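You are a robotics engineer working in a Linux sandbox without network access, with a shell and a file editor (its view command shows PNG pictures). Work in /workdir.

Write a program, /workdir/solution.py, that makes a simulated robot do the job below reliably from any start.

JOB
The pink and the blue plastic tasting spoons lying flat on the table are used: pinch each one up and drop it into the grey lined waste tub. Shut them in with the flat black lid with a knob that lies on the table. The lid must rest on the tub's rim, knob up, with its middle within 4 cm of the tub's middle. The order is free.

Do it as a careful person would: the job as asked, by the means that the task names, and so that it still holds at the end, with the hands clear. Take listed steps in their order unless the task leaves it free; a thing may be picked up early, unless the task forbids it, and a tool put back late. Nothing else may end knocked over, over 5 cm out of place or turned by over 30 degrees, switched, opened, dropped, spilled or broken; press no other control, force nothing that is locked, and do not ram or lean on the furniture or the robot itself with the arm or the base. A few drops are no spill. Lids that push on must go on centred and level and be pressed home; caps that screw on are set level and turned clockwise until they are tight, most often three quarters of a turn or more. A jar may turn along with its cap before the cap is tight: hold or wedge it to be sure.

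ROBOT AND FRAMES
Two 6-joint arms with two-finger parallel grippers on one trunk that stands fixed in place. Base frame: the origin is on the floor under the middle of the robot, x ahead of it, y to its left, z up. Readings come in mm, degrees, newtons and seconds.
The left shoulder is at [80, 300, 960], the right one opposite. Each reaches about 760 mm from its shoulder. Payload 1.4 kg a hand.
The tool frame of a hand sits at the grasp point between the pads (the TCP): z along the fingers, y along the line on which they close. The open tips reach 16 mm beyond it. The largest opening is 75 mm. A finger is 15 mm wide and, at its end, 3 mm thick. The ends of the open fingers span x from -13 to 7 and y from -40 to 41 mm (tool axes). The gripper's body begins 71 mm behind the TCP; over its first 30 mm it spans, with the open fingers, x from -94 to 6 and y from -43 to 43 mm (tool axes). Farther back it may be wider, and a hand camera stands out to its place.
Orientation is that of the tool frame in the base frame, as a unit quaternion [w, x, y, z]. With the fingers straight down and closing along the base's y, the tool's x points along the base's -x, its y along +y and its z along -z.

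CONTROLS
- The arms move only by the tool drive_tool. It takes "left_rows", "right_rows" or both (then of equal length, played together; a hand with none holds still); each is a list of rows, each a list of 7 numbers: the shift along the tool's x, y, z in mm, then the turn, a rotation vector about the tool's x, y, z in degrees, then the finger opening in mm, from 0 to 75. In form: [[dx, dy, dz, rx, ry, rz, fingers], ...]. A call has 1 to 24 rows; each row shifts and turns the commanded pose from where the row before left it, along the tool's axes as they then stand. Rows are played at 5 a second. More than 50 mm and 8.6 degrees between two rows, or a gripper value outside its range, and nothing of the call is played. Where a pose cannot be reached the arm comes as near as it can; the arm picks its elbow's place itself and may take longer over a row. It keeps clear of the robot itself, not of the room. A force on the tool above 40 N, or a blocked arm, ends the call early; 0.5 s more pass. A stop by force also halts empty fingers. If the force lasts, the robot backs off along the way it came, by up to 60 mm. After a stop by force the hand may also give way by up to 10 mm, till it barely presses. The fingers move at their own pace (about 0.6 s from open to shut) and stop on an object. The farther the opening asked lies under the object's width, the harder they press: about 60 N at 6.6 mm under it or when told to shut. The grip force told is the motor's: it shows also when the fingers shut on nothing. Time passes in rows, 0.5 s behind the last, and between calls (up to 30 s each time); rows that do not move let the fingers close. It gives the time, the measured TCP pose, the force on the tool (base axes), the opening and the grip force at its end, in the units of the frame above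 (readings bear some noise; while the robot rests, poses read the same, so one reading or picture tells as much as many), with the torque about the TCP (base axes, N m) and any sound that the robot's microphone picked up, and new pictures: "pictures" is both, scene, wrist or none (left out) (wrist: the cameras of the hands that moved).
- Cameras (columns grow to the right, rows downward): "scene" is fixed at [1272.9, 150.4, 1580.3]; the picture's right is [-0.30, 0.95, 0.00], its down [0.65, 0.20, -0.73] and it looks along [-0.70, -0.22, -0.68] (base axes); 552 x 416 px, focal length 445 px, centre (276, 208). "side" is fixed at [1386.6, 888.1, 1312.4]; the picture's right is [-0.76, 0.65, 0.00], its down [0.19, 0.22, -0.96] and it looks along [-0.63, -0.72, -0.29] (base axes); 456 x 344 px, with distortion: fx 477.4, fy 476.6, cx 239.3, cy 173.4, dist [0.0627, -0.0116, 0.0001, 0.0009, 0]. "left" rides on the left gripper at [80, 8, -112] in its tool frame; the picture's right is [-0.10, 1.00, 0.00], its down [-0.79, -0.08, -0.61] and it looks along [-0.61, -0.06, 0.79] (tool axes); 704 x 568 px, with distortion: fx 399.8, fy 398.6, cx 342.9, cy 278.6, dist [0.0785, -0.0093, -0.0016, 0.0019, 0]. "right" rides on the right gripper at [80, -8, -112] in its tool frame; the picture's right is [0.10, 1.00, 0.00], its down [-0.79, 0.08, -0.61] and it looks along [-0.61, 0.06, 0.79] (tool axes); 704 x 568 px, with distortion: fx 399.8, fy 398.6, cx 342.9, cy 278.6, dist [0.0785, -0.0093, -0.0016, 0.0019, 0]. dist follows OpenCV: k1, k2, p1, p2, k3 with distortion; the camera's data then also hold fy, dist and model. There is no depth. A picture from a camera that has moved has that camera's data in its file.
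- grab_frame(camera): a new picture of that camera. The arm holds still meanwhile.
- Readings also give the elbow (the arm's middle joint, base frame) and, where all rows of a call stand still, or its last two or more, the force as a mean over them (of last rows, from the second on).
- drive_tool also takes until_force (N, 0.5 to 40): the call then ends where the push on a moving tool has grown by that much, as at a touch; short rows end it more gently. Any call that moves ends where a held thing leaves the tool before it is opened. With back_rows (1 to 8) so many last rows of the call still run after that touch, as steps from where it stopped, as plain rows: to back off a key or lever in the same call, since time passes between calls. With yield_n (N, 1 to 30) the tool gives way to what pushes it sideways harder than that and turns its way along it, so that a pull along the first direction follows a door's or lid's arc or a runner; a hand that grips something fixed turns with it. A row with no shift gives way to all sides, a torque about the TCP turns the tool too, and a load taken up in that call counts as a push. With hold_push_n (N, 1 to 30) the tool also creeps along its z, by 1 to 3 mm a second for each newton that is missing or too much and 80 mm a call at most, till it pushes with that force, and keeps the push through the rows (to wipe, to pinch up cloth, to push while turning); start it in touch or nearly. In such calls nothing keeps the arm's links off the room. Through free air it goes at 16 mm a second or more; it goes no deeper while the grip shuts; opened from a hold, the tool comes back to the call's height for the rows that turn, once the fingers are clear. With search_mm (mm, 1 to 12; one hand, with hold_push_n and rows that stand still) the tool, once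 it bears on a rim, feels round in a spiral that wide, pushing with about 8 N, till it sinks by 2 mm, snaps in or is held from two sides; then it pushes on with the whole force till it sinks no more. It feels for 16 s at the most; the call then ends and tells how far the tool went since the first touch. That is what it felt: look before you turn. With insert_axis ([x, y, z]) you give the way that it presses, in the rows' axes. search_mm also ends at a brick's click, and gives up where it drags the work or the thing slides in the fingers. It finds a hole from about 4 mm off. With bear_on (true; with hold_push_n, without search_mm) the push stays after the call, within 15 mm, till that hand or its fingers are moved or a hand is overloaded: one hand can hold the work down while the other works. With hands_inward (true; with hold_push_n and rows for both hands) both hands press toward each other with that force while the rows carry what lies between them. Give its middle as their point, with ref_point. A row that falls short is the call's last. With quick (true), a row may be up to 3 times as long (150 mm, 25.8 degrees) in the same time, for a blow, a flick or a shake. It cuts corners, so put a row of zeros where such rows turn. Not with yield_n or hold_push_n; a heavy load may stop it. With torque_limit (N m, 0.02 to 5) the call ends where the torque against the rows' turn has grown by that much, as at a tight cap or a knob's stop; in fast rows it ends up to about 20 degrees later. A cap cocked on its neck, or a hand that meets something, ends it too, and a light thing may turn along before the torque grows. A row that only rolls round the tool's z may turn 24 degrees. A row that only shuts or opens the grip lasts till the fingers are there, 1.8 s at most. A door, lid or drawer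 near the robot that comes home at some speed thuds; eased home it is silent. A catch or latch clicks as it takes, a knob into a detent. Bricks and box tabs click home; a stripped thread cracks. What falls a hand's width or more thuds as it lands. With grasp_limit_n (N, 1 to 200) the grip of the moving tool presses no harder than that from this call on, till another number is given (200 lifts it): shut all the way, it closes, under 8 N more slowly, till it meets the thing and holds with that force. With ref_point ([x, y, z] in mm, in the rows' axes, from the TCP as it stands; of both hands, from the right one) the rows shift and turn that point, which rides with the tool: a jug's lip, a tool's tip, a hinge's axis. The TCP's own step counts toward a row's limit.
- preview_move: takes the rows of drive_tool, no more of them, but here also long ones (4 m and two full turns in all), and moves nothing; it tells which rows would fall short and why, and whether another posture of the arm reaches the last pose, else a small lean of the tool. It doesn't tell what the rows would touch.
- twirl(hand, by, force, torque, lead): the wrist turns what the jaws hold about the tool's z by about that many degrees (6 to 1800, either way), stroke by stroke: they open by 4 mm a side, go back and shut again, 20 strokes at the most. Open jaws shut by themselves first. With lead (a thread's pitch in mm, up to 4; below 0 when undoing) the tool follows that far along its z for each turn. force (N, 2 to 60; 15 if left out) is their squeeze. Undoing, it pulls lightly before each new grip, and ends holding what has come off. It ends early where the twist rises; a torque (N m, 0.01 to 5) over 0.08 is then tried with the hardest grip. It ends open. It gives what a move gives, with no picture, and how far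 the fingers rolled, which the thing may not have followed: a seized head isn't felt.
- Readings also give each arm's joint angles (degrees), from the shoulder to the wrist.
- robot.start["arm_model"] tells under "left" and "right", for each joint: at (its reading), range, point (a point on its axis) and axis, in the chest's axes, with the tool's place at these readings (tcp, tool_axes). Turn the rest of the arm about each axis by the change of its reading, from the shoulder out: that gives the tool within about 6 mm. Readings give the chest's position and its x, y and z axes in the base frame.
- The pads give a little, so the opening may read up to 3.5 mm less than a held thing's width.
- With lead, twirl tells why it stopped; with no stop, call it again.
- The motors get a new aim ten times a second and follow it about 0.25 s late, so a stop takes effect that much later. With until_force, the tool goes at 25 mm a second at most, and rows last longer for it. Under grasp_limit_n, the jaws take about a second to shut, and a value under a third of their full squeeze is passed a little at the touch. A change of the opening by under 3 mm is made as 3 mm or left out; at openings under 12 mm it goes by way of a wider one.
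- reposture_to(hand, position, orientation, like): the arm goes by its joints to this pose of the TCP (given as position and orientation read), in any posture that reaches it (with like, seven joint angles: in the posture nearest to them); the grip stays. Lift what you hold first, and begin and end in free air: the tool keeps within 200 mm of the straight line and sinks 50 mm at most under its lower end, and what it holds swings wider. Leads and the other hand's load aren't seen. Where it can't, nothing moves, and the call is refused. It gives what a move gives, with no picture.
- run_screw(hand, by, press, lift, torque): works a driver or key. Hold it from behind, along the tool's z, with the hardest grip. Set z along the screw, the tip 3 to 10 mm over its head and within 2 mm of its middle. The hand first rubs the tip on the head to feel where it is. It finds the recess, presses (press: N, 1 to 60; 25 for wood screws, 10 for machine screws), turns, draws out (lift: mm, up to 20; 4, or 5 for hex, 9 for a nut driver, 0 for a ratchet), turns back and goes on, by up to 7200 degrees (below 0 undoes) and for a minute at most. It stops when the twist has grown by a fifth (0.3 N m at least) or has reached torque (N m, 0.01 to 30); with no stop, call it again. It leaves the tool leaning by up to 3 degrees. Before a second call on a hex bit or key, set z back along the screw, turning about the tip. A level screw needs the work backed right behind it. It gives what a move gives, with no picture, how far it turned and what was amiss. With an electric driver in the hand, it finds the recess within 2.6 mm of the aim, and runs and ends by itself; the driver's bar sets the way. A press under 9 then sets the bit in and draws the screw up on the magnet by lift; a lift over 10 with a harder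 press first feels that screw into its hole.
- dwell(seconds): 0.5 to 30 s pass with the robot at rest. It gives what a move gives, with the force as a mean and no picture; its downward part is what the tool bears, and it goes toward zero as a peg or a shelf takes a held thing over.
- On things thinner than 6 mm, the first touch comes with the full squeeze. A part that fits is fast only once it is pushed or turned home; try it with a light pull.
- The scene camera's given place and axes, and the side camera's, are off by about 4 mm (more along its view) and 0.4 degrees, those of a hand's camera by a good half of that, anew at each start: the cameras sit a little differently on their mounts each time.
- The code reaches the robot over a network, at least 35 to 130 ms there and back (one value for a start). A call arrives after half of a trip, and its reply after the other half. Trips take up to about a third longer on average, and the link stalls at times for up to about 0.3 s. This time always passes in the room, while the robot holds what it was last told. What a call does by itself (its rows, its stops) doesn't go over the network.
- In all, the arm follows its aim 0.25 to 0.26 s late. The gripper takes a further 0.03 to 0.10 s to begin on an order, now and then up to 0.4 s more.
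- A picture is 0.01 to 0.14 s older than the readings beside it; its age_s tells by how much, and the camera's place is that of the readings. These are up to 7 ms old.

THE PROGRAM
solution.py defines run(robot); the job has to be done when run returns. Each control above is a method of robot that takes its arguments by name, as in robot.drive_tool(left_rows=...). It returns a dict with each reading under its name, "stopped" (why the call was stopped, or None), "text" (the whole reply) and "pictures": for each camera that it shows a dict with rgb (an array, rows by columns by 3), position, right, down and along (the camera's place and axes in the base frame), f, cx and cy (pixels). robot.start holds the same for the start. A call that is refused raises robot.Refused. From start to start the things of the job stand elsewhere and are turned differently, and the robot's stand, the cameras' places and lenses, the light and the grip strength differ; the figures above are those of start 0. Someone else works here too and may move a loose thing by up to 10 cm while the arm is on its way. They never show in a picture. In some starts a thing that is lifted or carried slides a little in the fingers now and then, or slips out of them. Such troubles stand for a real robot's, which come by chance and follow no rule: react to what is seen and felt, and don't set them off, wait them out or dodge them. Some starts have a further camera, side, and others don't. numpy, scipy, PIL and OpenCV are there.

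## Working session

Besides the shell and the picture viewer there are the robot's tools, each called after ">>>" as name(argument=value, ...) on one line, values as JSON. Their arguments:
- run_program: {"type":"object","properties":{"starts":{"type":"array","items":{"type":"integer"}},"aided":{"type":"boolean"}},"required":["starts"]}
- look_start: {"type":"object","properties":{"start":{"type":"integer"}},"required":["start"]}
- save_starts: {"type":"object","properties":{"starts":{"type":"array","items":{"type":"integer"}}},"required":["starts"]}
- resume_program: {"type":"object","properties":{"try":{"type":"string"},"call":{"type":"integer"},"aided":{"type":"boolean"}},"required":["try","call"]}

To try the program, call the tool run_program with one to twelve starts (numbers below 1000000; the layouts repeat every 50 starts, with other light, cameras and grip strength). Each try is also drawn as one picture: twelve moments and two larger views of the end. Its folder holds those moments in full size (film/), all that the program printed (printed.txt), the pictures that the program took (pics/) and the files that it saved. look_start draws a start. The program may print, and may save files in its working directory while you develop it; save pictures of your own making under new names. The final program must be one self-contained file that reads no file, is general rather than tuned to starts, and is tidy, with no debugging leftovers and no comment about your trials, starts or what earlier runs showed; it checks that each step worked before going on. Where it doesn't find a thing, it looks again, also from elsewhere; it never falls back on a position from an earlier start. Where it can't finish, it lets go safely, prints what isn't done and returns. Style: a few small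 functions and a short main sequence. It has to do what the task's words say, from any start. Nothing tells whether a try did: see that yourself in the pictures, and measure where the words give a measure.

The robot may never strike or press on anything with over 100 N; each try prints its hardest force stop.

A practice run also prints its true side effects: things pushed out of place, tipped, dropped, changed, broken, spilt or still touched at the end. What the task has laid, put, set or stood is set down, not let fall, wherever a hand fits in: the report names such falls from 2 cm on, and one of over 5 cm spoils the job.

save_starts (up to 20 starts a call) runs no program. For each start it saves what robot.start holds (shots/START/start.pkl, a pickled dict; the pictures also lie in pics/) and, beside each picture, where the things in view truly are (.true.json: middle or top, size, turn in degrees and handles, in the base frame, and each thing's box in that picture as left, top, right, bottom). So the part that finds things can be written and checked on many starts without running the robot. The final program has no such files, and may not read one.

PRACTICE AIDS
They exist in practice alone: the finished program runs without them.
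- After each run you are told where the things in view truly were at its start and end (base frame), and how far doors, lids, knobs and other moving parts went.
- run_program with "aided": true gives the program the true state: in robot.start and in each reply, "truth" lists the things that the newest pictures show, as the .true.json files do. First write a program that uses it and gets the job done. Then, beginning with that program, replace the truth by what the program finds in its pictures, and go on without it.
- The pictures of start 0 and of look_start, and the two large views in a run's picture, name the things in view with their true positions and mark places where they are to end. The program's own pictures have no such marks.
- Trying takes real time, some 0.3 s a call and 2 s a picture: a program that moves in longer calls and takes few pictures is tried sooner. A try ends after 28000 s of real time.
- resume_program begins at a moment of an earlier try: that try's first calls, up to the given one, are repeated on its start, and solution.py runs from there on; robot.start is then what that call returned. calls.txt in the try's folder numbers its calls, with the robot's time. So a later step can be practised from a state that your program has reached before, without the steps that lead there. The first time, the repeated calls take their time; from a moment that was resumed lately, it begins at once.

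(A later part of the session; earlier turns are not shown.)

View /workdir/v/a.png

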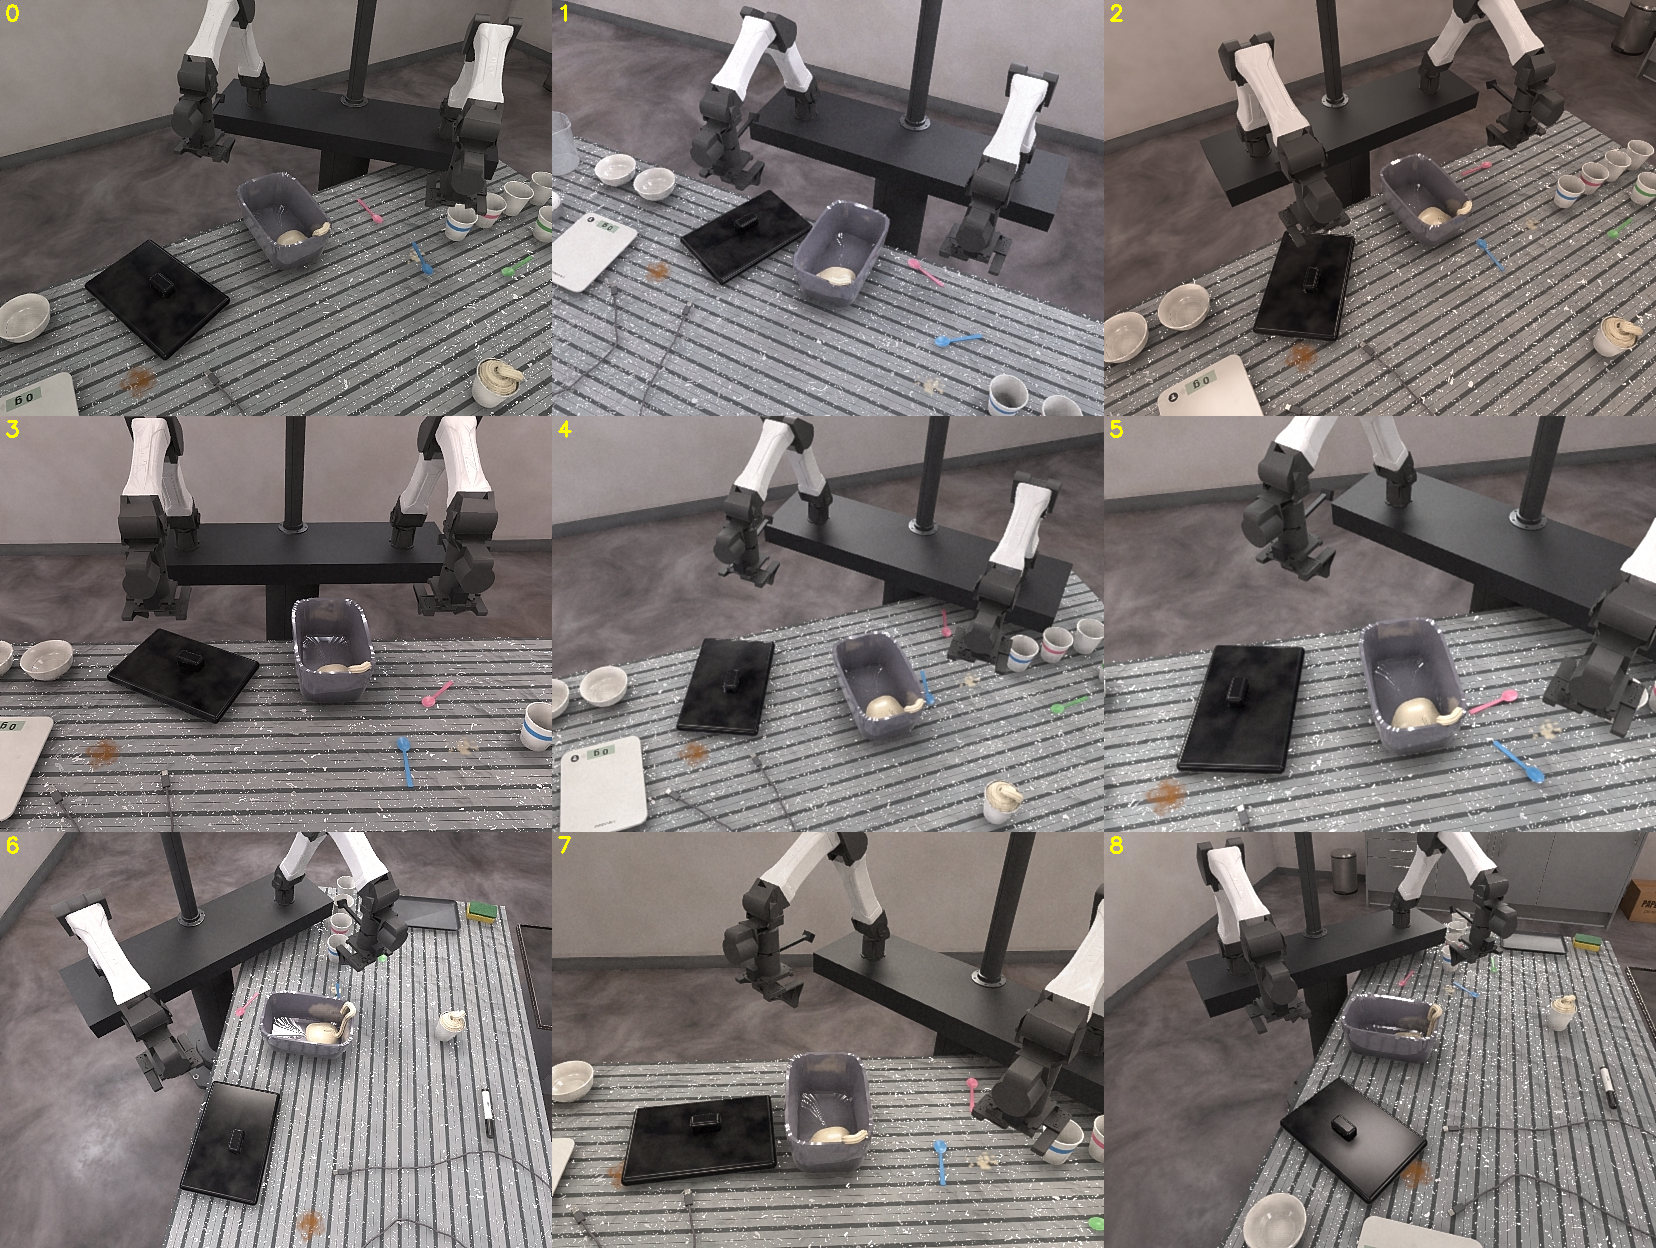

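View /workdir/v/b.png

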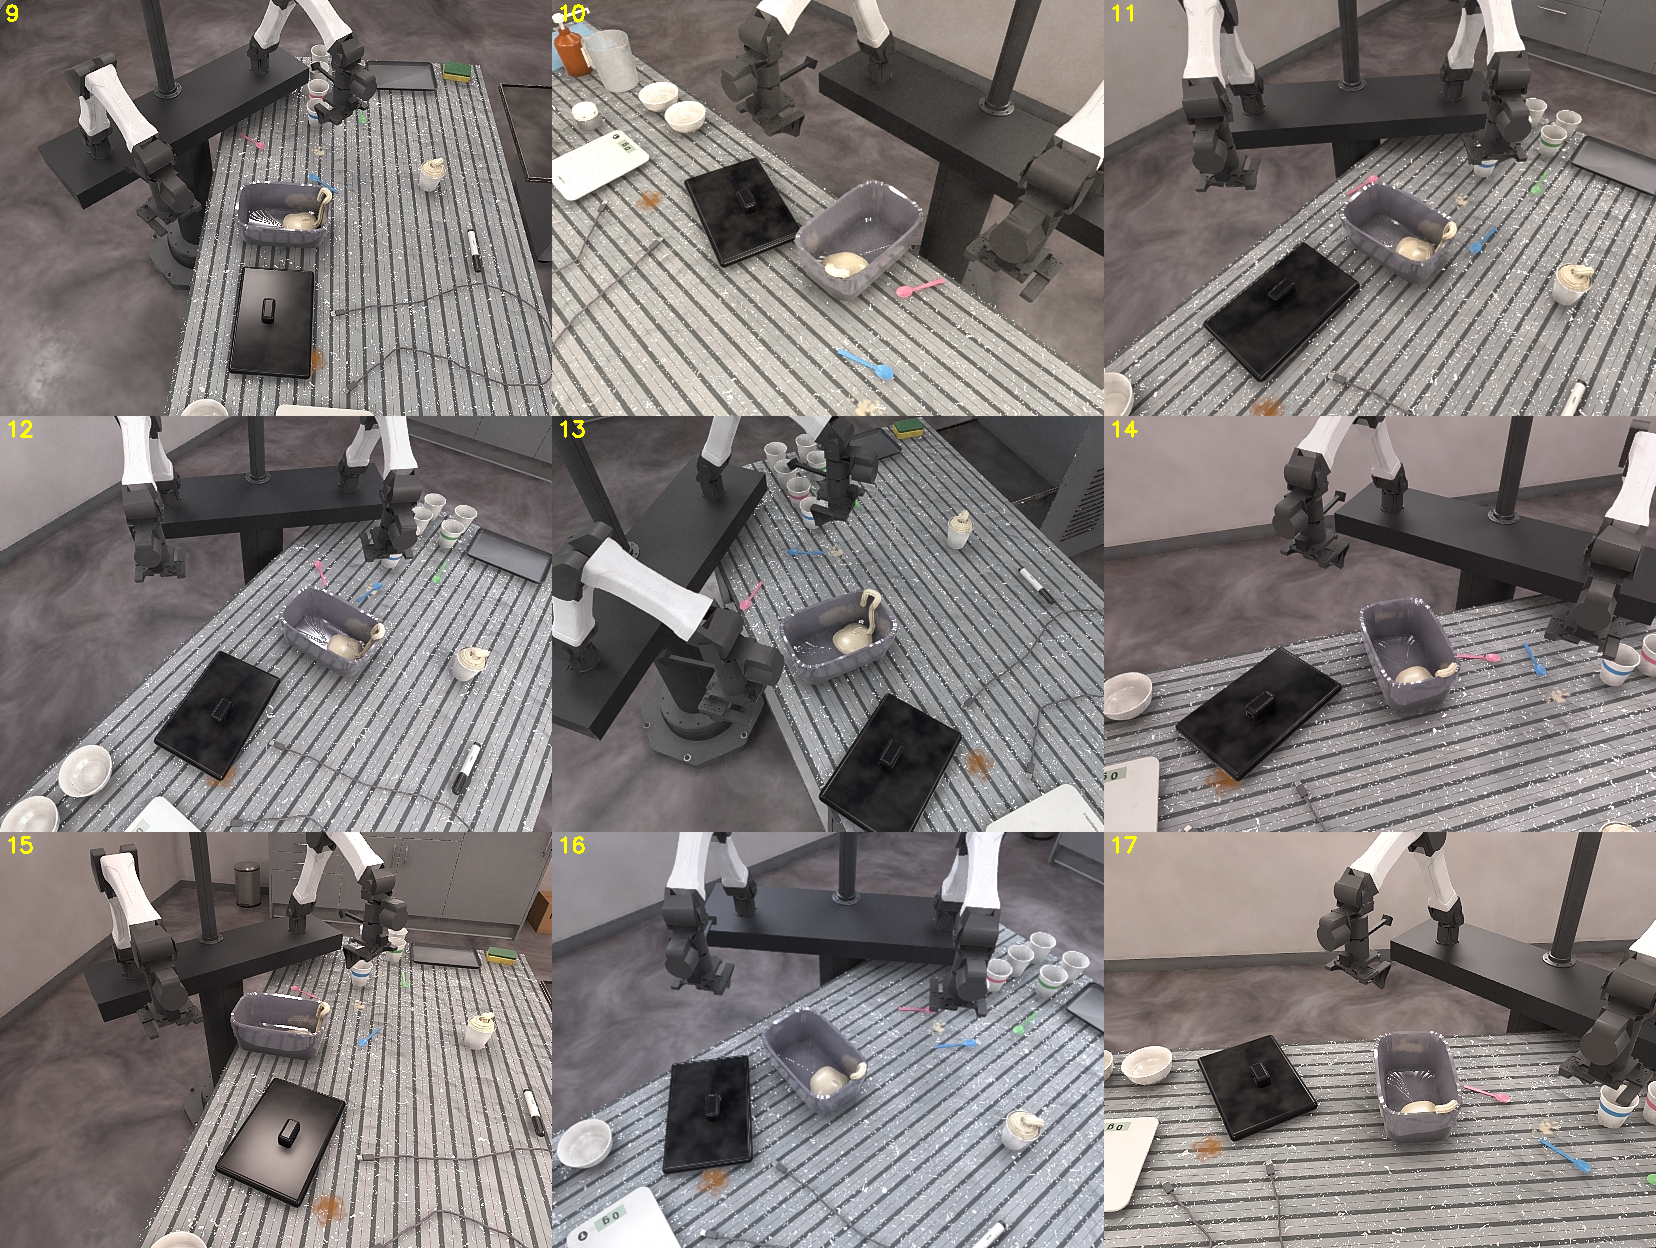

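View /workdir/v/c.png

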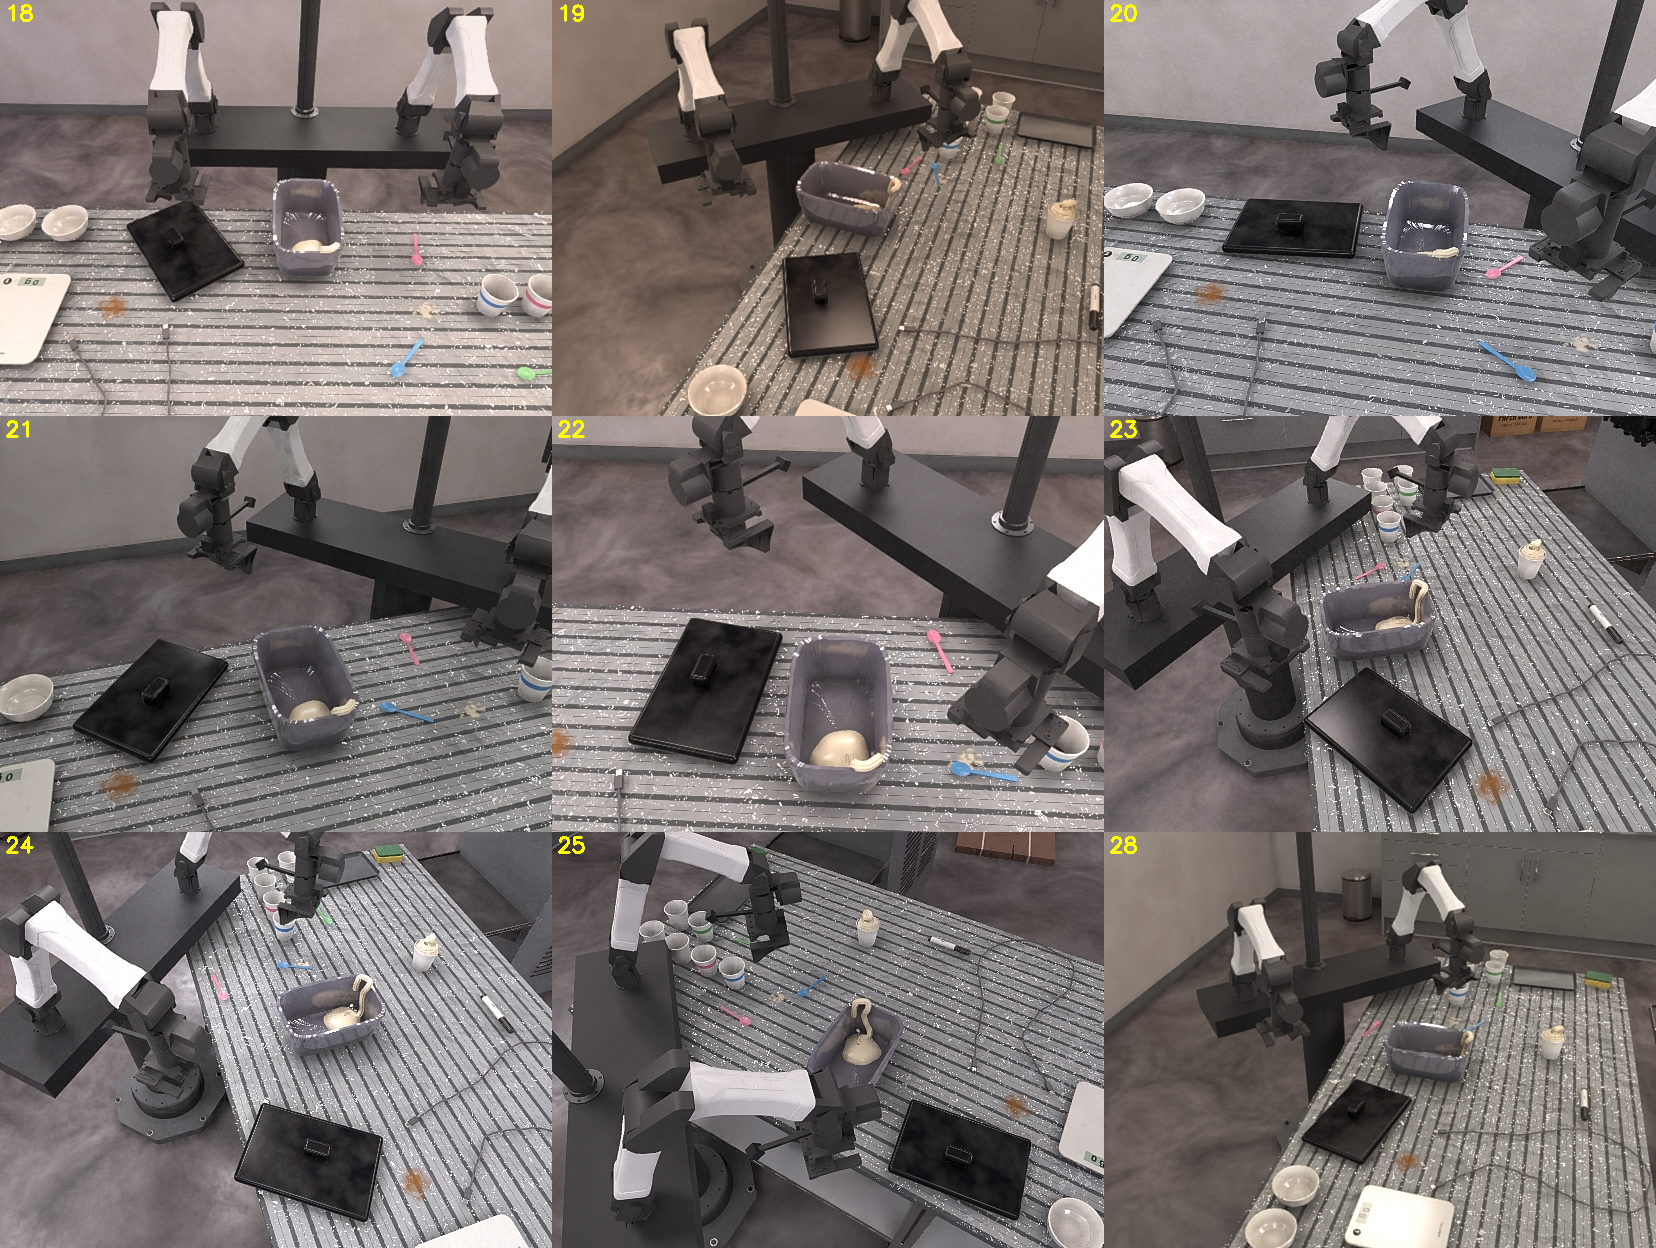

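```bash
cd /workdir; cat > lib.py <<'E'
import pickle,json,glob,cv2,numpy as np
from scipy.spatial.transform import Rotation as Rot
def load(s): return pickle.load(open(f'/workdir/shots/{s}/start.pkl','rb'))
def truth(s):
    th={}
    for c in ('scene','side','left','right'):
      for f in glob.glob(f'/workdir/shots/{s}/pics/*{c}.true.json'):
        for t in json.load(open(f))['things']: th[(t['name'],tuple(t['centre']))]=t
    return list(th.values())
def proj(p,P):
    P=np.atleast_2d(P).astype(float)
    R=np.array([p['right'],p['down'],p['along']]); c=(P-np.array(p['position']))@R.T
    x,y=c[:,0]/c[:,2],c[:,1]/c[:,2]
    k1,k2,p1,p2,k3=p.get('dist',np.zeros(5)); r=x*x+y*y; g=1+k1*r+k2*r*r+k3*r**3
    return np.c_[p['f']*(x*g+2*p1*x*y+p2*(r+2*x*x))+p['cx'],p.get('fy',p['f'])*(y*g+p1*(r+2*y*y)+2*p2*x*y)+p['cy']]
def qm(q): return Rot.from_quat([q[1],q[2],q[3],q[0]]).as_matrix()
E
cat > t1.py <<'E'
from lib import *
ims=[]
for s,cam in ((22,'scene'),(20,'scene'),(0,'side'),(25,'scene'),(3,'scene'),(23,'scene')):
    d=load(s);p=d['pictures'][cam];R=qm(d['right_orientation']);t=np.array(d['right_position'])
    pts=np.array([[0,0,0],[80,-8,-112],[0,38,16],[0,-38,16],[-94,43,-71],[-94,-43,-71],[6,43,-71],[6,-43,-71],[-43,0,-241]])@R.T+t
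    uv=proj(p,pts);c=uv[[0,1,8]].mean(0);h=80 if cam=='scene' else 55;k=500/(2*h)
    M=np.array([[k,0,-k*(c[0]-h)],[0,k,-k*(c[1]-h)]])
    im=cv2.warpAffine((255*(p['rgb'][...,::-1]/255)**.6).astype(np.uint8),M,(500,500),flags=cv2.INTER_CUBIC)
    for i,u in enumerate(uv): cv2.circle(im,tuple(((u-.5)*k+M[:,2]).astype(int)),3,[(0,0,255),(0,255,0),(255,0,0),(255,0,0)][i] if i<4 else (0,255,255),-1)
    ims.append(im)
cv2.imwrite('v/a.png',np.vstack([np.hstack(ims[:3]),np.hstack(ims[3:])]))
E
python3 t1.py
```

```text
(no output)
```

View /workdir/v/a.png

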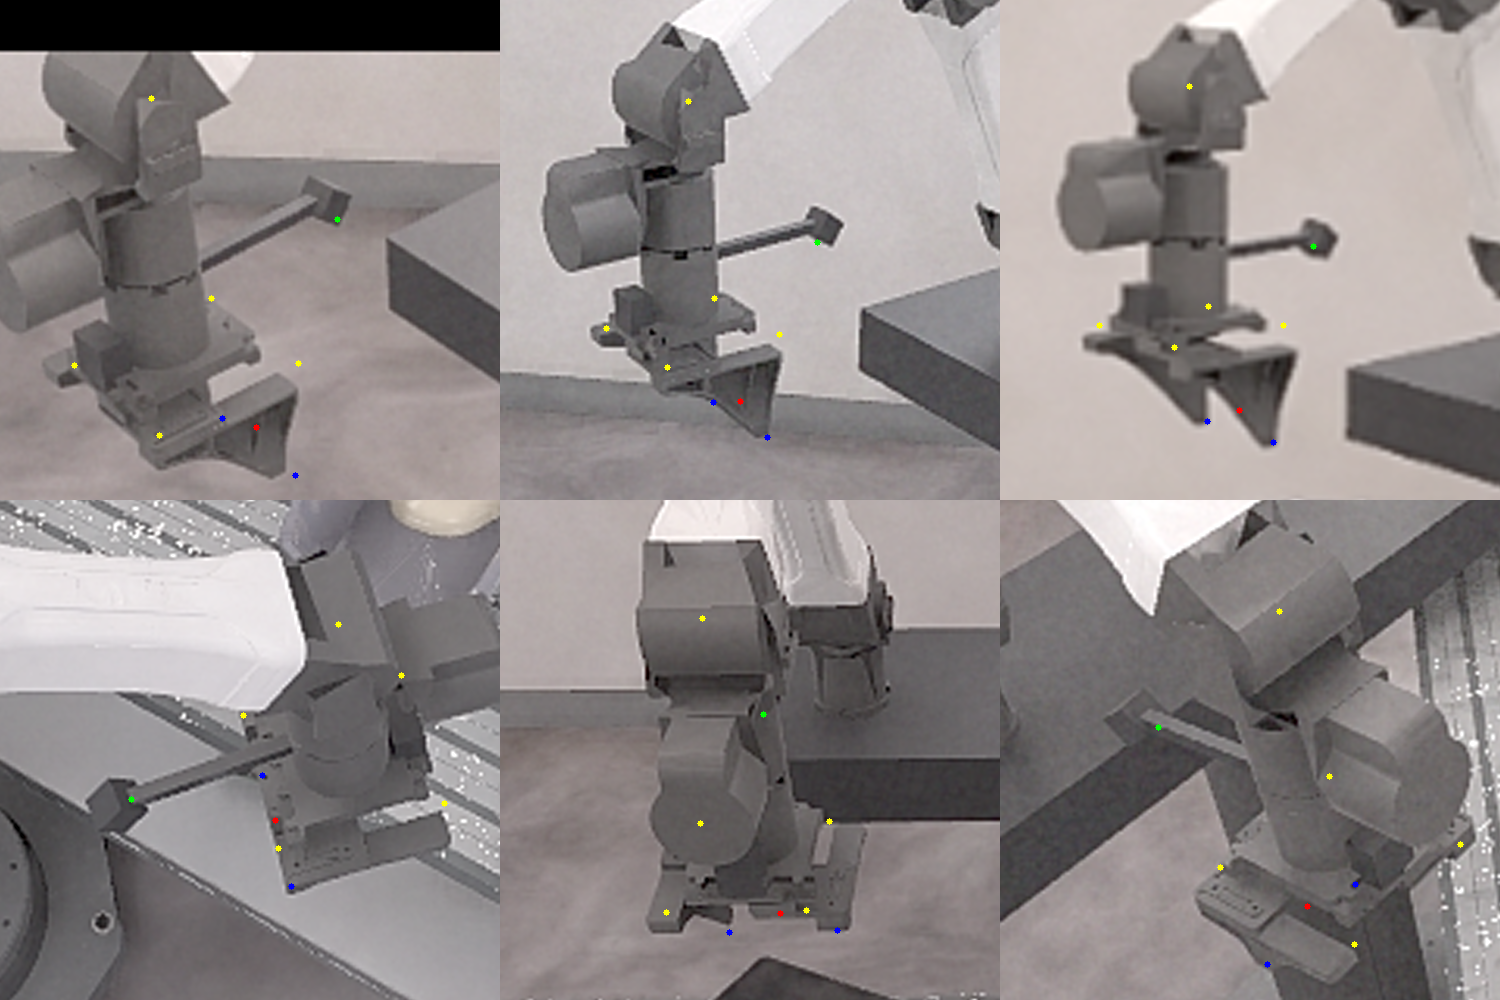

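```bash
cd /workdir; cat > solution.py <<'E'
import numpy as np, pickle
from scipy.spatial.transform import Rotation as Rot
np.set_printoptions(precision=1,suppress=True,linewidth=200)
def qm(q): return Rot.from_quat([q[1],q[2],q[3],q[0]]).as_matrix()
DOWN=np.diag([-1.,1,-1])
def run(robot):
    log=[]
    def d(rows,h='left',**k):
        r=robot.drive_tool(**{h+'_rows':rows},**k); log.append(r)
        print(round(r['time'],1),r[h+'_position'],Rot.from_matrix(qm(r[h+'_orientation'])@DOWN.T).as_rotvec(degrees=True),r[h+'_ft_force'],r[h+'_gripper_width'],r['stopped'])
        return r
    print(robot.start.keys())
    Z=[0,0,0,0,0,0,75]
    r=d([Z]); print(r['text']); print(r.keys())
    d([Z]);d([Z])
    print('up');d([[0,0,-25,0,0,0,75]]*4,pictures='both')
    for i in range(3): d([Z])
    for i in range(4): print('down 2');d([[0,0,2,0,0,0,75]])
    for i in range(4): print('up 2');d([[0,0,-2,0,0,0,75]])
    for i in range(4): print('y 2');d([[0,2,0,0,0,0,75]])
    for i in range(4): print('y -2');d([[0,-2,0,0,0,0,75]])
    for i in range(4): print('x 2');d([[-2,0,0,0,0,0,75]])
    for i in range(4): print('x -2');d([[2,0,0,0,0,0,75]])
    d([[-25,-25,0,0,0,0,75]]*4,pictures='both')
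    for w in (50,30,15,0): d([[0,0,0,0,0,0,w]],pictures='wrist')
    d([[15,0,40,0,0,0,0]]*4,pictures='both')
    r=d([[0,0,5,0,0,0,0]]*16,until_force=8,pictures='both'); print(r['text'])
    for i in range(5): print('down 2');d([[0,0,2,0,0,0,0]])
    d([[0,0,-10,0,0,0,0]]*3,pictures='both')
    r=d([[0,0,0,0,0,0,0]]*12,hold_push_n=3,pictures='both'); print(r['text'])
    d([[0,0,-25,0,0,0,0]]*4,pictures='both')
    print(robot.preview_move(right_rows=[[-350,0,0,0,0,0,75]])['text'])
    pickle.dump(log,open('log.pkl','wb'))
E
```

```text
(no output)
```

>>> run_program(starts=[0], aided=true)

```text
start 0: the program ran to its end; ended at 44 s after 47 calls; force stops 0; side effects: none; picture: runs/003_start0/film.png
truly, at the start (base frame, mm): tasting spoon middle [345.0, 124.0, 752.0], turned 44.0 degrees; lined waste tub middle [507.0, -75.0, 810.0], turned 45.0 degrees; tasting spoon middle [477.0, 272.0, 752.0], turned 26.0 degrees; chocolate hopper lid middle [771.0, -293.0, 774.0], turned -23.0 degrees; blue striped paper cup middle [364.0, 350.0, 786.0], turned 105.0 degrees; pink striped paper cup middle [293.0, 421.0, 786.0], turned 55.0 degrees; tasting spoon middle [433.0, 496.0, 752.0], turned -40.0 degrees; paper cup middle [223.0, 491.0, 786.0], turned 5.0 degrees; green striped paper cup middle [301.0, 569.0, 786.0], turned -155.0 degrees; paper cup middle [156.0, 566.0, 786.0], turned -45.0 degrees; small white ice cream cup middle [788.0, 414.0, 804.0], turned -100.0 degrees
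truly, at the end (base frame, mm): tasting spoon middle [345.0, 124.0, 752.0], turned 44.0 degrees; lined waste tub middle [507.0, -75.0, 810.0], turned 45.0 degrees; tasting spoon middle [477.0, 272.0, 752.0], turned 26.0 degrees; chocolate hopper lid middle [771.0, -293.0, 774.0], turned -23.0 degrees; blue striped paper cup middle [364.0, 350.0, 786.0], turned 105.0 degrees; pink striped paper cup middle [293.0, 421.0, 786.0], turned 55.0 degrees; tasting spoon middle [433.0, 496.0, 752.0], turned -40.0 degrees; paper cup middle [223.0, 491.0, 786.0], turned 5.0 degrees; green striped paper cup middle [301.0, 569.0, 786.0], turned -155.0 degrees; paper cup middle [156.0, 566.0, 786.0], turned -45.0 degrees; small white ice cream cup middle [788.0, 414.0, 804.0], turned -100.0 degrees
9, 260.4, 765.7]
left_orientation: [0.01, 0.0, 1.0, 0.002]
left_ft_force: [-1.0, 0.9, 0.6]
left_torque: [0.0, 0.04, 0.0]
left_gripper_width: 0.0
left_grasp_force: 45.8
left_joint angles: [6.2, 36.5, 0.0, 108.3, 34.1, 90.3, 6.3]
left_elbow: [235.8, 281.0, 1172.0]
right_position: [397.5, -300.7, 884.6]
right_orientation: [0.001, 0.0, 1.0, 0.002]
right_ft_force: [-0.4, 0.2, 0.1]
right_torque: [-0.04, -0.01, 0.01]
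right_gripper_width: 74.9
right_grasp_force: 0.2
right_joint angles: [-0.3, 26.7, 0.0, 93.3, 59.8, 89.7, -0.3]
right_elbow: [199.1, -301.0, 1195.8]
left joints allow a turn about the tool's z of: [130.0, -110.0]
chest position: [0.2, -0.0, 960.0]
chest axes: [[1.0, 0.0, 0.0], [0.0, 1.0, 0.0], [0.0, 0.0, 1.0]]
stopped in row 16 (left hand): the force on the tool changed by as much as was asked; the commanded pose now lies on the row's line, as far along as the tool got
down 2
35.0 [387.8, 260.2, 765.1] [ 0.1 -1.6  0. ] [-0.8, 0.6, 1.3] 0.0 None
down 2
35.7 [388.0, 260.2, 764.8] [ 0.1 -1.6  0. ] [-0.4, 0.6, 2.4] 0.0 None
down 2
36.5 [388.0, 260.2, 764.7] [ 0.1 -1.6  0. ] [-1.1, -0.4, 3.6] 0.0 None
down 2
37.2 [388.0, 260.2, 764.6] [ 0.1 -1.6  0. ] [-1.1, 0.8, 4.1] 0.0 None
down 2
38.0 [388.0, 260.4, 764.3] [ 0.1 -1.6  0. ] [-0.3, 0.8, 5.1] 0.0 None
39.1 [383.3, 260.9, 779.1] [ 0.2 -0.6  0. ] [2.2, 0.0, -2.2] 0.0 None
42.1 [390.5, 260.0, 764.5] [ 0.1 -1.9  0. ] [-2.2, 0.8, 6.1] 0.0 None
time: 42.1
left_position: [390.5, 260.0, 764.5]
left_orientation: [0.017, 0.0, 1.0, 0.001]
left_ft_force: [-2.2, 0.8, 6.1]
left_mean force: [-1.76, 0.52, 3.01]
left_torque: [-0.03, -0.06, 0.01]
left_gripper_width: 0.0
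left_grasp_force: 45.5
left_joint angles: [6.2, 36.7, 0.0, 108.0, 33.3, 90.3, 6.3]
left_elbow: [237.2, 281.0, 1172.1]
right_position: [397.5, -300.6, 884.6]
right_orientation: [0.001, 0.0, 1.0, 0.002]
right_ft_force: [-0.2, -0.4, -0.2]
right_mean force: [-0.2, -0.05, -0.23]
right_torque: [-0.03, 0.0, -0.01]
right_gripper_width: 74.9
right_grasp_force: 0.1
right_joint angles: [-0.3, 26.7, 0.0, 93.3, 59.8, 89.7, -0.3]
right_elbow: [199.1, -301.0, 1195.8]
left joints allow a turn about the tool's z of: [130.0, -110.0]
chest position: [0.1, -0.0, 960.0]
chest axes: [[1.0, 0.0, 0.0001], [0.0, 1.0, 0.0], [-0.0001, 0.0, 1.0]]
43.5 [381.4, 260.4, 849.9] [ 0.2 -0.5  0. ] [-0.9, 0.2, -3.9] 0.0 None
right hand would fall short: row 1 (row 1: joint 4 at its end (1 is at the shoulder); short by 226.0 mm and 0.0 degrees; no clear posture reaches the last pose from here)
```

```bash
cd /workdir; ls runs/003_start0 runs/003_start0/pics | head -30; grep -v -E '^(left|right|chest|time)' runs/003_start0/printed.txt | paste -sd' ' | sed 's/None /\n/g'
```

```text
runs/003_start0:
calls.txt
film
film.png
log.pkl
pics
printed.txt
solution.py

runs/003_start0/pics:
000_left.json
000_left.png
000_right.json
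000_right.png
000_scene.json
000_scene.png
000_side.json
000_side.png
004_left.json
004_left.png
004_scene.json
004_scene.png
035_left.json
035_left.png
035_scene.json
035_scene.png
036_left.json
036_left.png
037_left.json
037_left.png
dict_keys(['stopped', 'text', 'time', 'left_position', 'left_orientation', 'left_ft_force', 'left_torque', 'left_gripper_width', 'left_grasp_force', 'left_joint angles', 'left_elbow', 'right_position', 'right_orientation', 'right_ft_force', 'right_torque', 'right_gripper_width', 'right_grasp_force', 'right_joint angles', 'right_elbow', 'chest position', 'chest axes', 'truth', 'pictures', 'arm_model']) 0.8 [399.2, 303.8, 885.7] [ 0.5 -0.6  0.1] [-0.5, 0.6, -0.5] 74.9 
dict_keys(['stopped', 'text', 'time', 'left_position', 'left_orientation', 'left_ft_force', 'left_mean force', 'left_torque', 'left_gripper_width', 'left_grasp_force', 'left_joint angles', 'left_elbow', 'right_position', 'right_orientation', 'right_ft_force', 'right_mean force', 'right_torque', 'right_gripper_width', 'right_grasp_force', 'right_joint angles', 'right_elbow', "left joints allow a turn about the tool's z of", 'chest position', 'chest axes', 'truth', 'pictures']) 1.5 [399.2, 303.8, 885.7] [ 0.5 -0.6  0.1] [0.0, 0.2, -0.3] 74.9 
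2.3 [399.2, 303.8, 885.7] [ 0.5 -0.5  0.1] [0.5, 0.5, -0.4] 74.9 
up 3.6 [398.0, 302.8, 981.6] [0.3 0.1 0. ] [-2.9, 0.2, -2.9] 74.9 
4.4 [398.2, 302.7, 981.7] [0.3 0.  0. ] [-1.2, 1.1, -1.7] 74.9 
5.2 [398.2, 302.7, 981.7] [0.3 0.  0. ] [-0.5, 0.6, -1.3] 74.9 
5.9 [398.2, 302.7, 981.8] [0.3 0.  0. ] [-1.3, 0.2, -1.4] 74.9 
down 2 6.7 [398.9, 303.1, 981.7] [ 0.3 -0.1  0. ] [3.6, -0.1, 0.8] 74.9 
down 2 7.5 [399.2, 303.1, 980.2] [ 0.3 -0.1  0. ] [3.5, 1.3, 2.0] 74.9 
down 2 8.2 [398.7, 303.0, 978.3] [0.3 0.  0. ] [5.1, -0.4, 0.8] 74.9 
down 2 9.0 [398.6, 303.1, 976.4] [0.5 0.1 0. ] [4.0, 0.3, 1.5] 74.9 
up 2 9.7 [398.4, 302.8, 976.5] [0.5 0.1 0. ] [1.8, 0.8, 0.1] 74.9 
up 2 10.5 [397.8, 302.7, 976.7] [0.3 0.3 0. ] [-3.8, -0.2, -3.5] 74.9 
up 2 11.2 [398.5, 302.9, 979.6] [0.5 0.  0. ] [-1.7, -0.2, -2.3] 74.9 
up 2 12.0 [398.3, 302.6, 981.6] [0.5 0.  0. ] [-1.0, 0.8, -1.3] 74.9 
y 2 12.8 [398.5, 304.0, 981.7] [ 0.5 -0.1  0.1] [0.3, -0.7, -0.4] 74.9 
y 2 13.5 [398.7, 304.6, 981.6] [ 0.5 -0.1  0.1] [1.4, -0.6, -0.7] 74.9 
y 2 14.3 [398.6, 306.6, 981.7] [0.5 0.  0. ] [-1.0, -1.1, -0.9] 74.9 
y 2 15.0 [398.5, 308.5, 981.9] [ 0.5 -0.1  0.1] [0.2, -0.5, -1.7] 74.9 
y -2 15.8 [398.5, 308.1, 981.9] [ 0.5 -0.1  0.1] [-0.3, -1.2, -1.3] 74.9 
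y -2 16.5 [398.6, 307.1, 981.8] [ 0.5 -0.1  0. ] [1.0, 0.2, -0.8] 74.9 
y -2 17.3 [398.7, 306.1, 981.7] [ 0.5 -0.1  0. ] [1.4, -0.3, -0.7] 74.9 
y -2 18.1 [398.7, 304.9, 981.9] [ 0.5 -0.1  0. ] [-0.1, 0.8, -1.2] 74.9 
x 2 18.8 [399.5, 304.8, 983.7] [ 0.3 -0.3  0. ] [-4.2, 0.8, -2.7] 74.9 
x 2 19.6 [402.0, 304.6, 987.0] [ 0.5 -1.   0. ] [-1.0, -0.1, -0.8] 74.9 
x 2 20.3 [403.4, 304.2, 987.1] [ 0.5 -0.9  0. ] [-5.3, 0.2, -2.6] 74.9 
x 2 21.1 [405.3, 304.4, 987.3] [ 0.5 -0.9  0. ] [-3.7, 0.3, -2.7] 74.9 
x -2 21.8 [405.4, 303.9, 987.4] [ 0.5 -1.   0. ] [-2.5, 0.4, -0.2] 74.9 
x -2 22.6 [404.2, 303.7, 986.1] [ 0.3 -0.6  0. ] [3.2, 1.0, 1.0] 74.9 
x -2 23.4 [401.2, 303.8, 983.7] [0.5 0.1 0. ] [3.8, 0.5, 1.7] 74.9 
x -2 24.1 [398.7, 303.7, 982.8] [0.5 0.2 0. ] [5.4, 1.2, 2.6] 74.9 
25.2 [450.5, 259.6, 984.8] [ 0.1 -3.2  0. ] [2.0, 1.4, -0.2] 74.9 
26.1 [450.5, 259.3, 984.8] [ 0.  -3.2  0. ] [1.3, -0.1, 0.7] 50.0 
27.1 [450.2, 259.3, 984.4] [ 0.  -3.1  0. ] [2.2, 0.4, 0.8] 29.9 
28.1 [449.9, 259.3, 984.1] [ 0. -3.  0.] [-5.4, 0.9, -3.7] 15.1 
29.1 [450.0, 259.4, 984.2] [ 0. -3.  0.] [-4.8, 1.4, -2.6] 0.0 
30.4 [385.7, 261.4, 822.7] [ 0.2 -0.9  0. ] [3.5, -0.4, 0.7] 0.0 
34.2 [385.9, 260.4, 765.7] [ 0.2 -1.1  0. ] [-1.0, 0.9, 0.6] 0.0 stopped in row 16 (left hand): the force on the tool changed by as much as was asked; the commanded pose now lies on the row's line, as far along as the tool got stopped in row 16 (left hand): the force on the tool changed by as much as was asked; the commanded pose now lies on the row's line, as far along as the tool got down 2 35.0 [387.8, 260.2, 765.1] [ 0.1 -1.6  0. ] [-0.8, 0.6, 1.3] 0.0 
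down 2 35.7 [388.0, 260.2, 764.8] [ 0.1 -1.6  0. ] [-0.4, 0.6, 2.4] 0.0 
down 2 36.5 [388.0, 260.2, 764.7] [ 0.1 -1.6  0. ] [-1.1, -0.4, 3.6] 0.0 
down 2 37.2 [388.0, 260.2, 764.6] [ 0.1 -1.6  0. ] [-1.1, 0.8, 4.1] 0.0 
down 2 38.0 [388.0, 260.4, 764.3] [ 0.1 -1.6  0. ] [-0.3, 0.8, 5.1] 0.0 
39.1 [383.3, 260.9, 779.1] [ 0.2 -0.6  0. ] [2.2, 0.0, -2.2] 0.0 
42.1 [390.5, 260.0, 764.5] [ 0.1 -1.9  0. ] [-2.2, 0.8, 6.1] 0.0 
43.5 [381.4, 260.4, 849.9] [ 0.2 -0.5  0. ] [-0.9, 0.2, -3.9] 0.0 None
```

View /workdir/runs/003_start0/film.png

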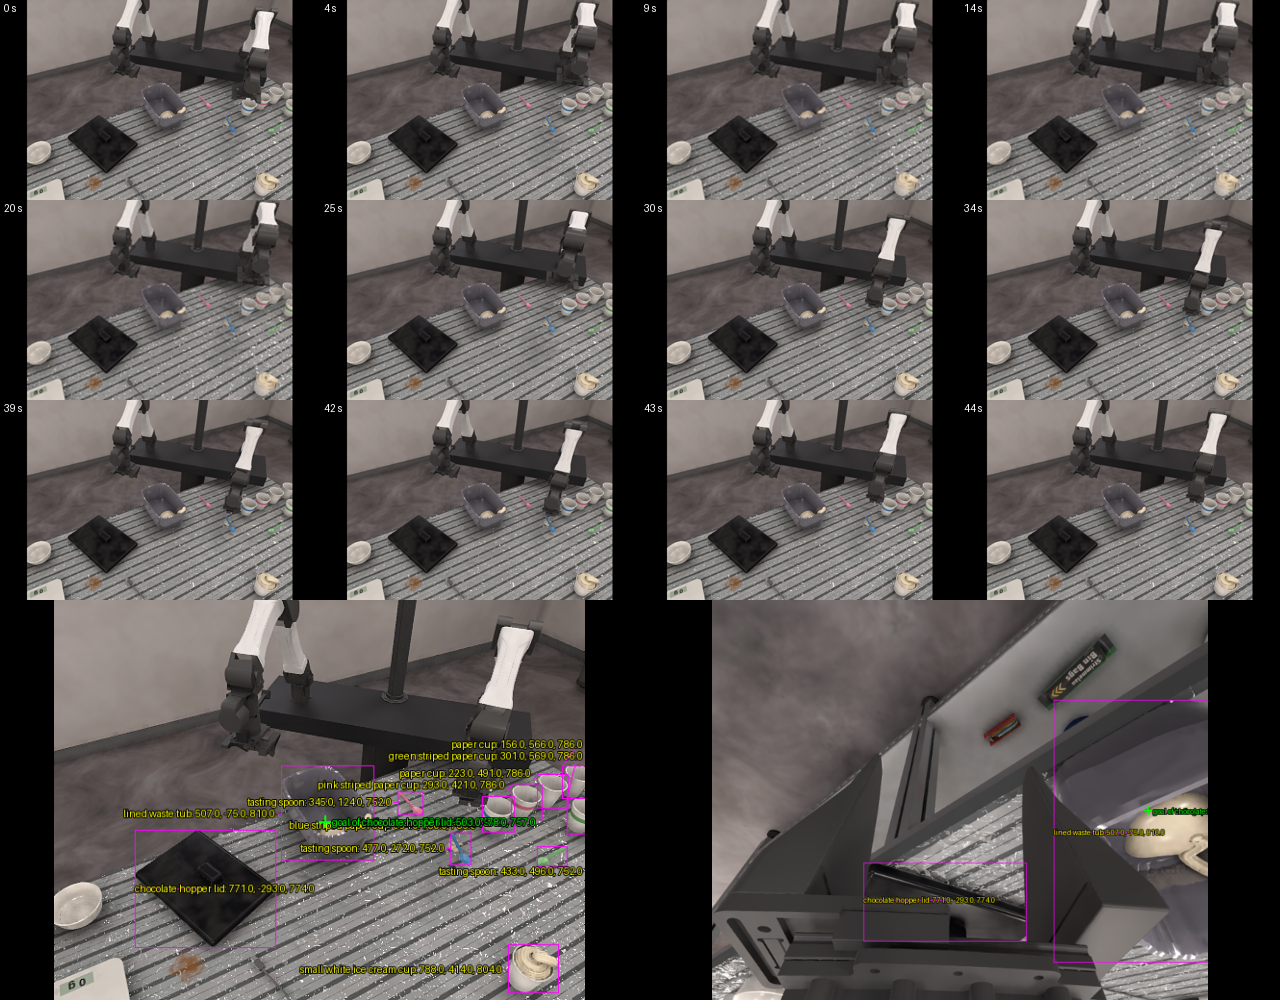

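```bash
cd /workdir; cat > t2.py <<'E'
from lib import *
L=pickle.load(open('runs/003_start0/log.pkl','rb'))
for i,r in enumerate(L):
    ex=[l for l in r['text'].split('\n') if not l.startswith(('left_','right_','chest','time','left joints'))]
    if ex or r['pictures']: print(i,r['left_joint angles'],ex,list(r['pictures']),[k for k in r if k not in L[0]])
ims=[r['pictures']['left']['rgb'][...,::-1] for r in L if 'left' in r['pictures']]
ims=[cv2.resize(ims[i],None,fx=.75,fy=.75,interpolation=cv2.INTER_AREA) for i in (0,1,3,5,6,7)]
cv2.imwrite('v/a.png',np.vstack([np.hstack(ims[:3]),np.hstack(ims[3:])]))
E
python3 t2.py; sed -n 30,40p runs/003_start0/calls.txt
```

```text
3 [-0.2, 25.0, 0.0, 73.7, 81.4, 90.4, -0.2] [] ['scene', 'left'] []
31 [5.5, 36.4, 0.0, 54.8, 85.6, 90.4, 5.5] ['left hand out of reach, approached as far as the arm can: row 2 (row 2: joint 4 at its end (1 is at the shoulder); short by 9.0 mm and 0.0 degrees)'] ['scene', 'left'] ['left hand out of reach, approached as far as the arm can']
32 [5.5, 36.4, 0.0, 54.8, 85.6, 90.3, 5.5] [] ['left'] []
33 [5.5, 36.5, 0.0, 54.9, 85.6, 90.3, 5.5] [] ['left'] []
34 [5.5, 36.4, 0.0, 55.0, 85.6, 90.3, 5.5] [] ['left'] []
35 [5.5, 36.4, 0.0, 54.9, 85.6, 90.3, 5.5] [] ['left'] []
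36 [6.2, 29.5, 0.0, 104.3, 45.4, 90.3, 6.1] [] ['scene', 'left'] []
37 [6.2, 36.5, 0.0, 108.3, 34.1, 90.3, 6.3] ["stopped in row 16 (left hand): the force on the tool changed by as much as was asked; the commanded pose now lies on the row's line, as far along as the tool got"] ['scene', 'left'] ['stopped in row 16 (left hand)']
43 [6.2, 34.6, 0.0, 107.8, 37.0, 90.3, 6.2] [] ['scene', 'left'] []
44 [6.2, 36.7, 0.0, 108.0, 33.3, 90.3, 6.3] [] ['scene', 'left'] []
45 [6.3, 26.2, 0.0, 102.4, 50.9, 90.3, 6.3] [] ['scene', 'left'] []
30 23.4 s drive_tool
31 24.1 s drive_tool
32 25.2 s drive_tool
33 26.1 s drive_tool
34 27.1 s drive_tool
35 28.1 s drive_tool
36 29.1 s drive_tool
37 30.4 s drive_tool
38 34.2 s drive_tool
39 35.0 s drive_tool
40 35.7 s drive_tool
```

View /workdir/v/a.png

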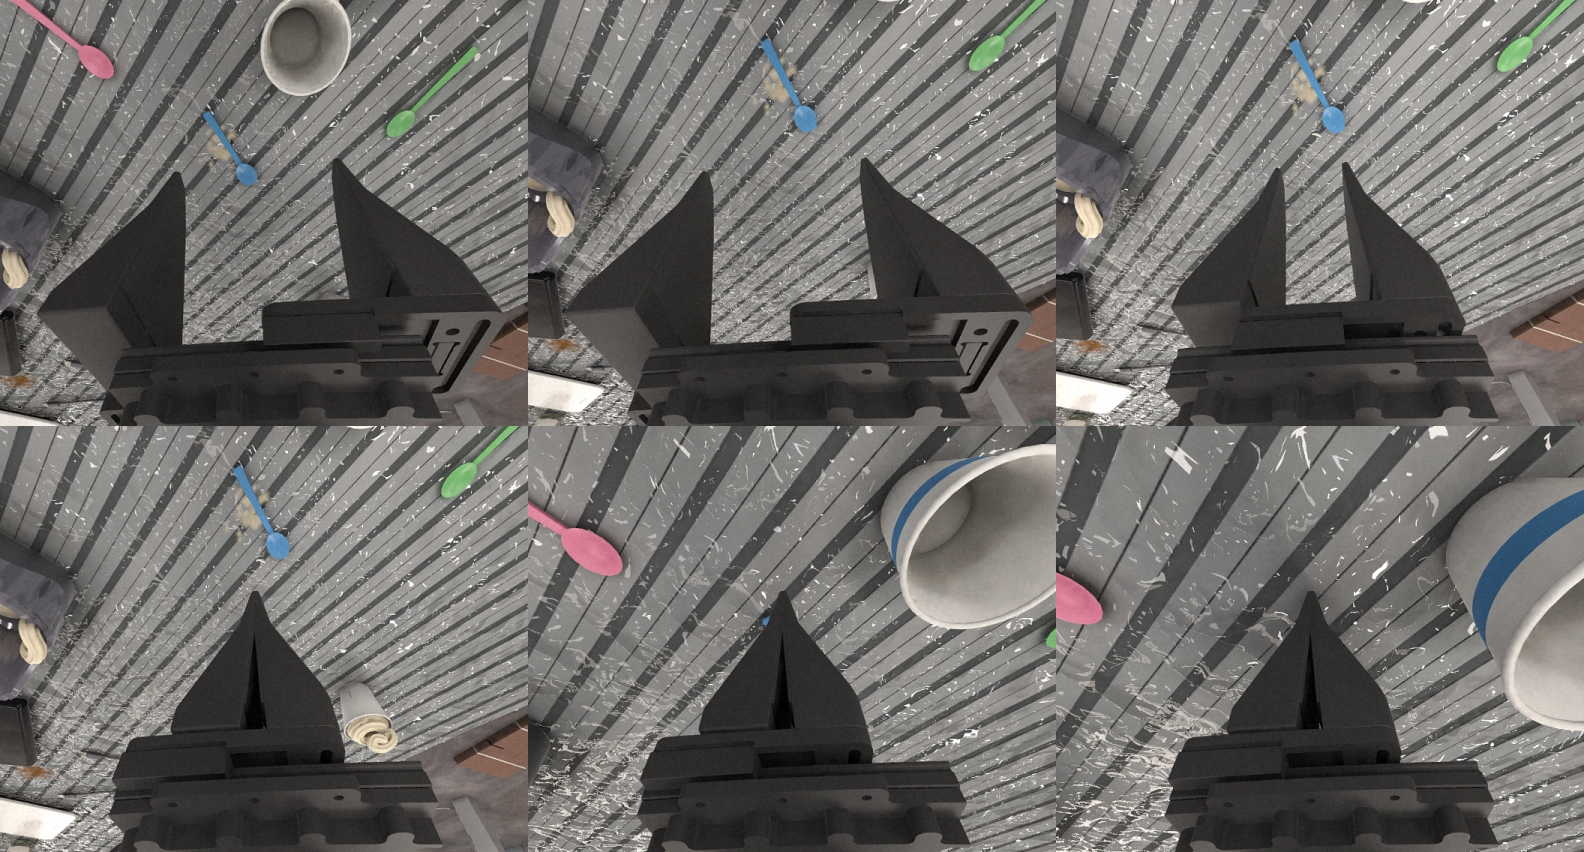

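```bash
cd /workdir; cat > t3.py <<'E'
from lib import *
def crop(s,cam,name,h,W=500,draw=True):
    d=load(s);p=d['pictures'][cam];t=[t for t in truth(s) if name in t['name']][0]
    R=Rot.from_euler('z',t['yaw'],degrees=True).as_matrix()
    pts=np.array([[x,y,z] for x in(-.5,.5) for y in (-.5,.5) for z in (-.5,.5)])*t['size']@R.T+t['centre']
    if 'handles' in t: pts=np.vstack([pts[::2],t['handles'],[t['centre'][:2]+[799]]])
    uv=proj(p,pts);c=proj(p,t['centre'])[0];k=W/(2*h)
    M=np.array([[k,0,-k*(c[0]-h)],[0,k,-k*(c[1]-h)]])
    im=cv2.warpAffine((255*(p['rgb'][...,::-1]/255)**(.45 if name=='lid' else .8)).astype(np.uint8),M,(W,W),flags=cv2.INTER_CUBIC)
    for i,u in enumerate(uv): cv2.circle(im,tuple(((u-.5)*k+M[:,2]).astype(int)),2,(0,255,255) if i!=4 else (0,0,255),-1)
    return im
ims=[crop(22,'scene','lid',95),crop(20,'side','lid',60),crop(18,'right','lid',330),crop(22,'scene','tub',95),crop(20,'side','tub',50),crop(13,'scene','tub',75)]
cv2.imwrite('v/a.png',np.vstack([np.hstack(ims[:3]),np.hstack(ims[3:])]))
E
python3 t3.py
```

```text
(no output)
```

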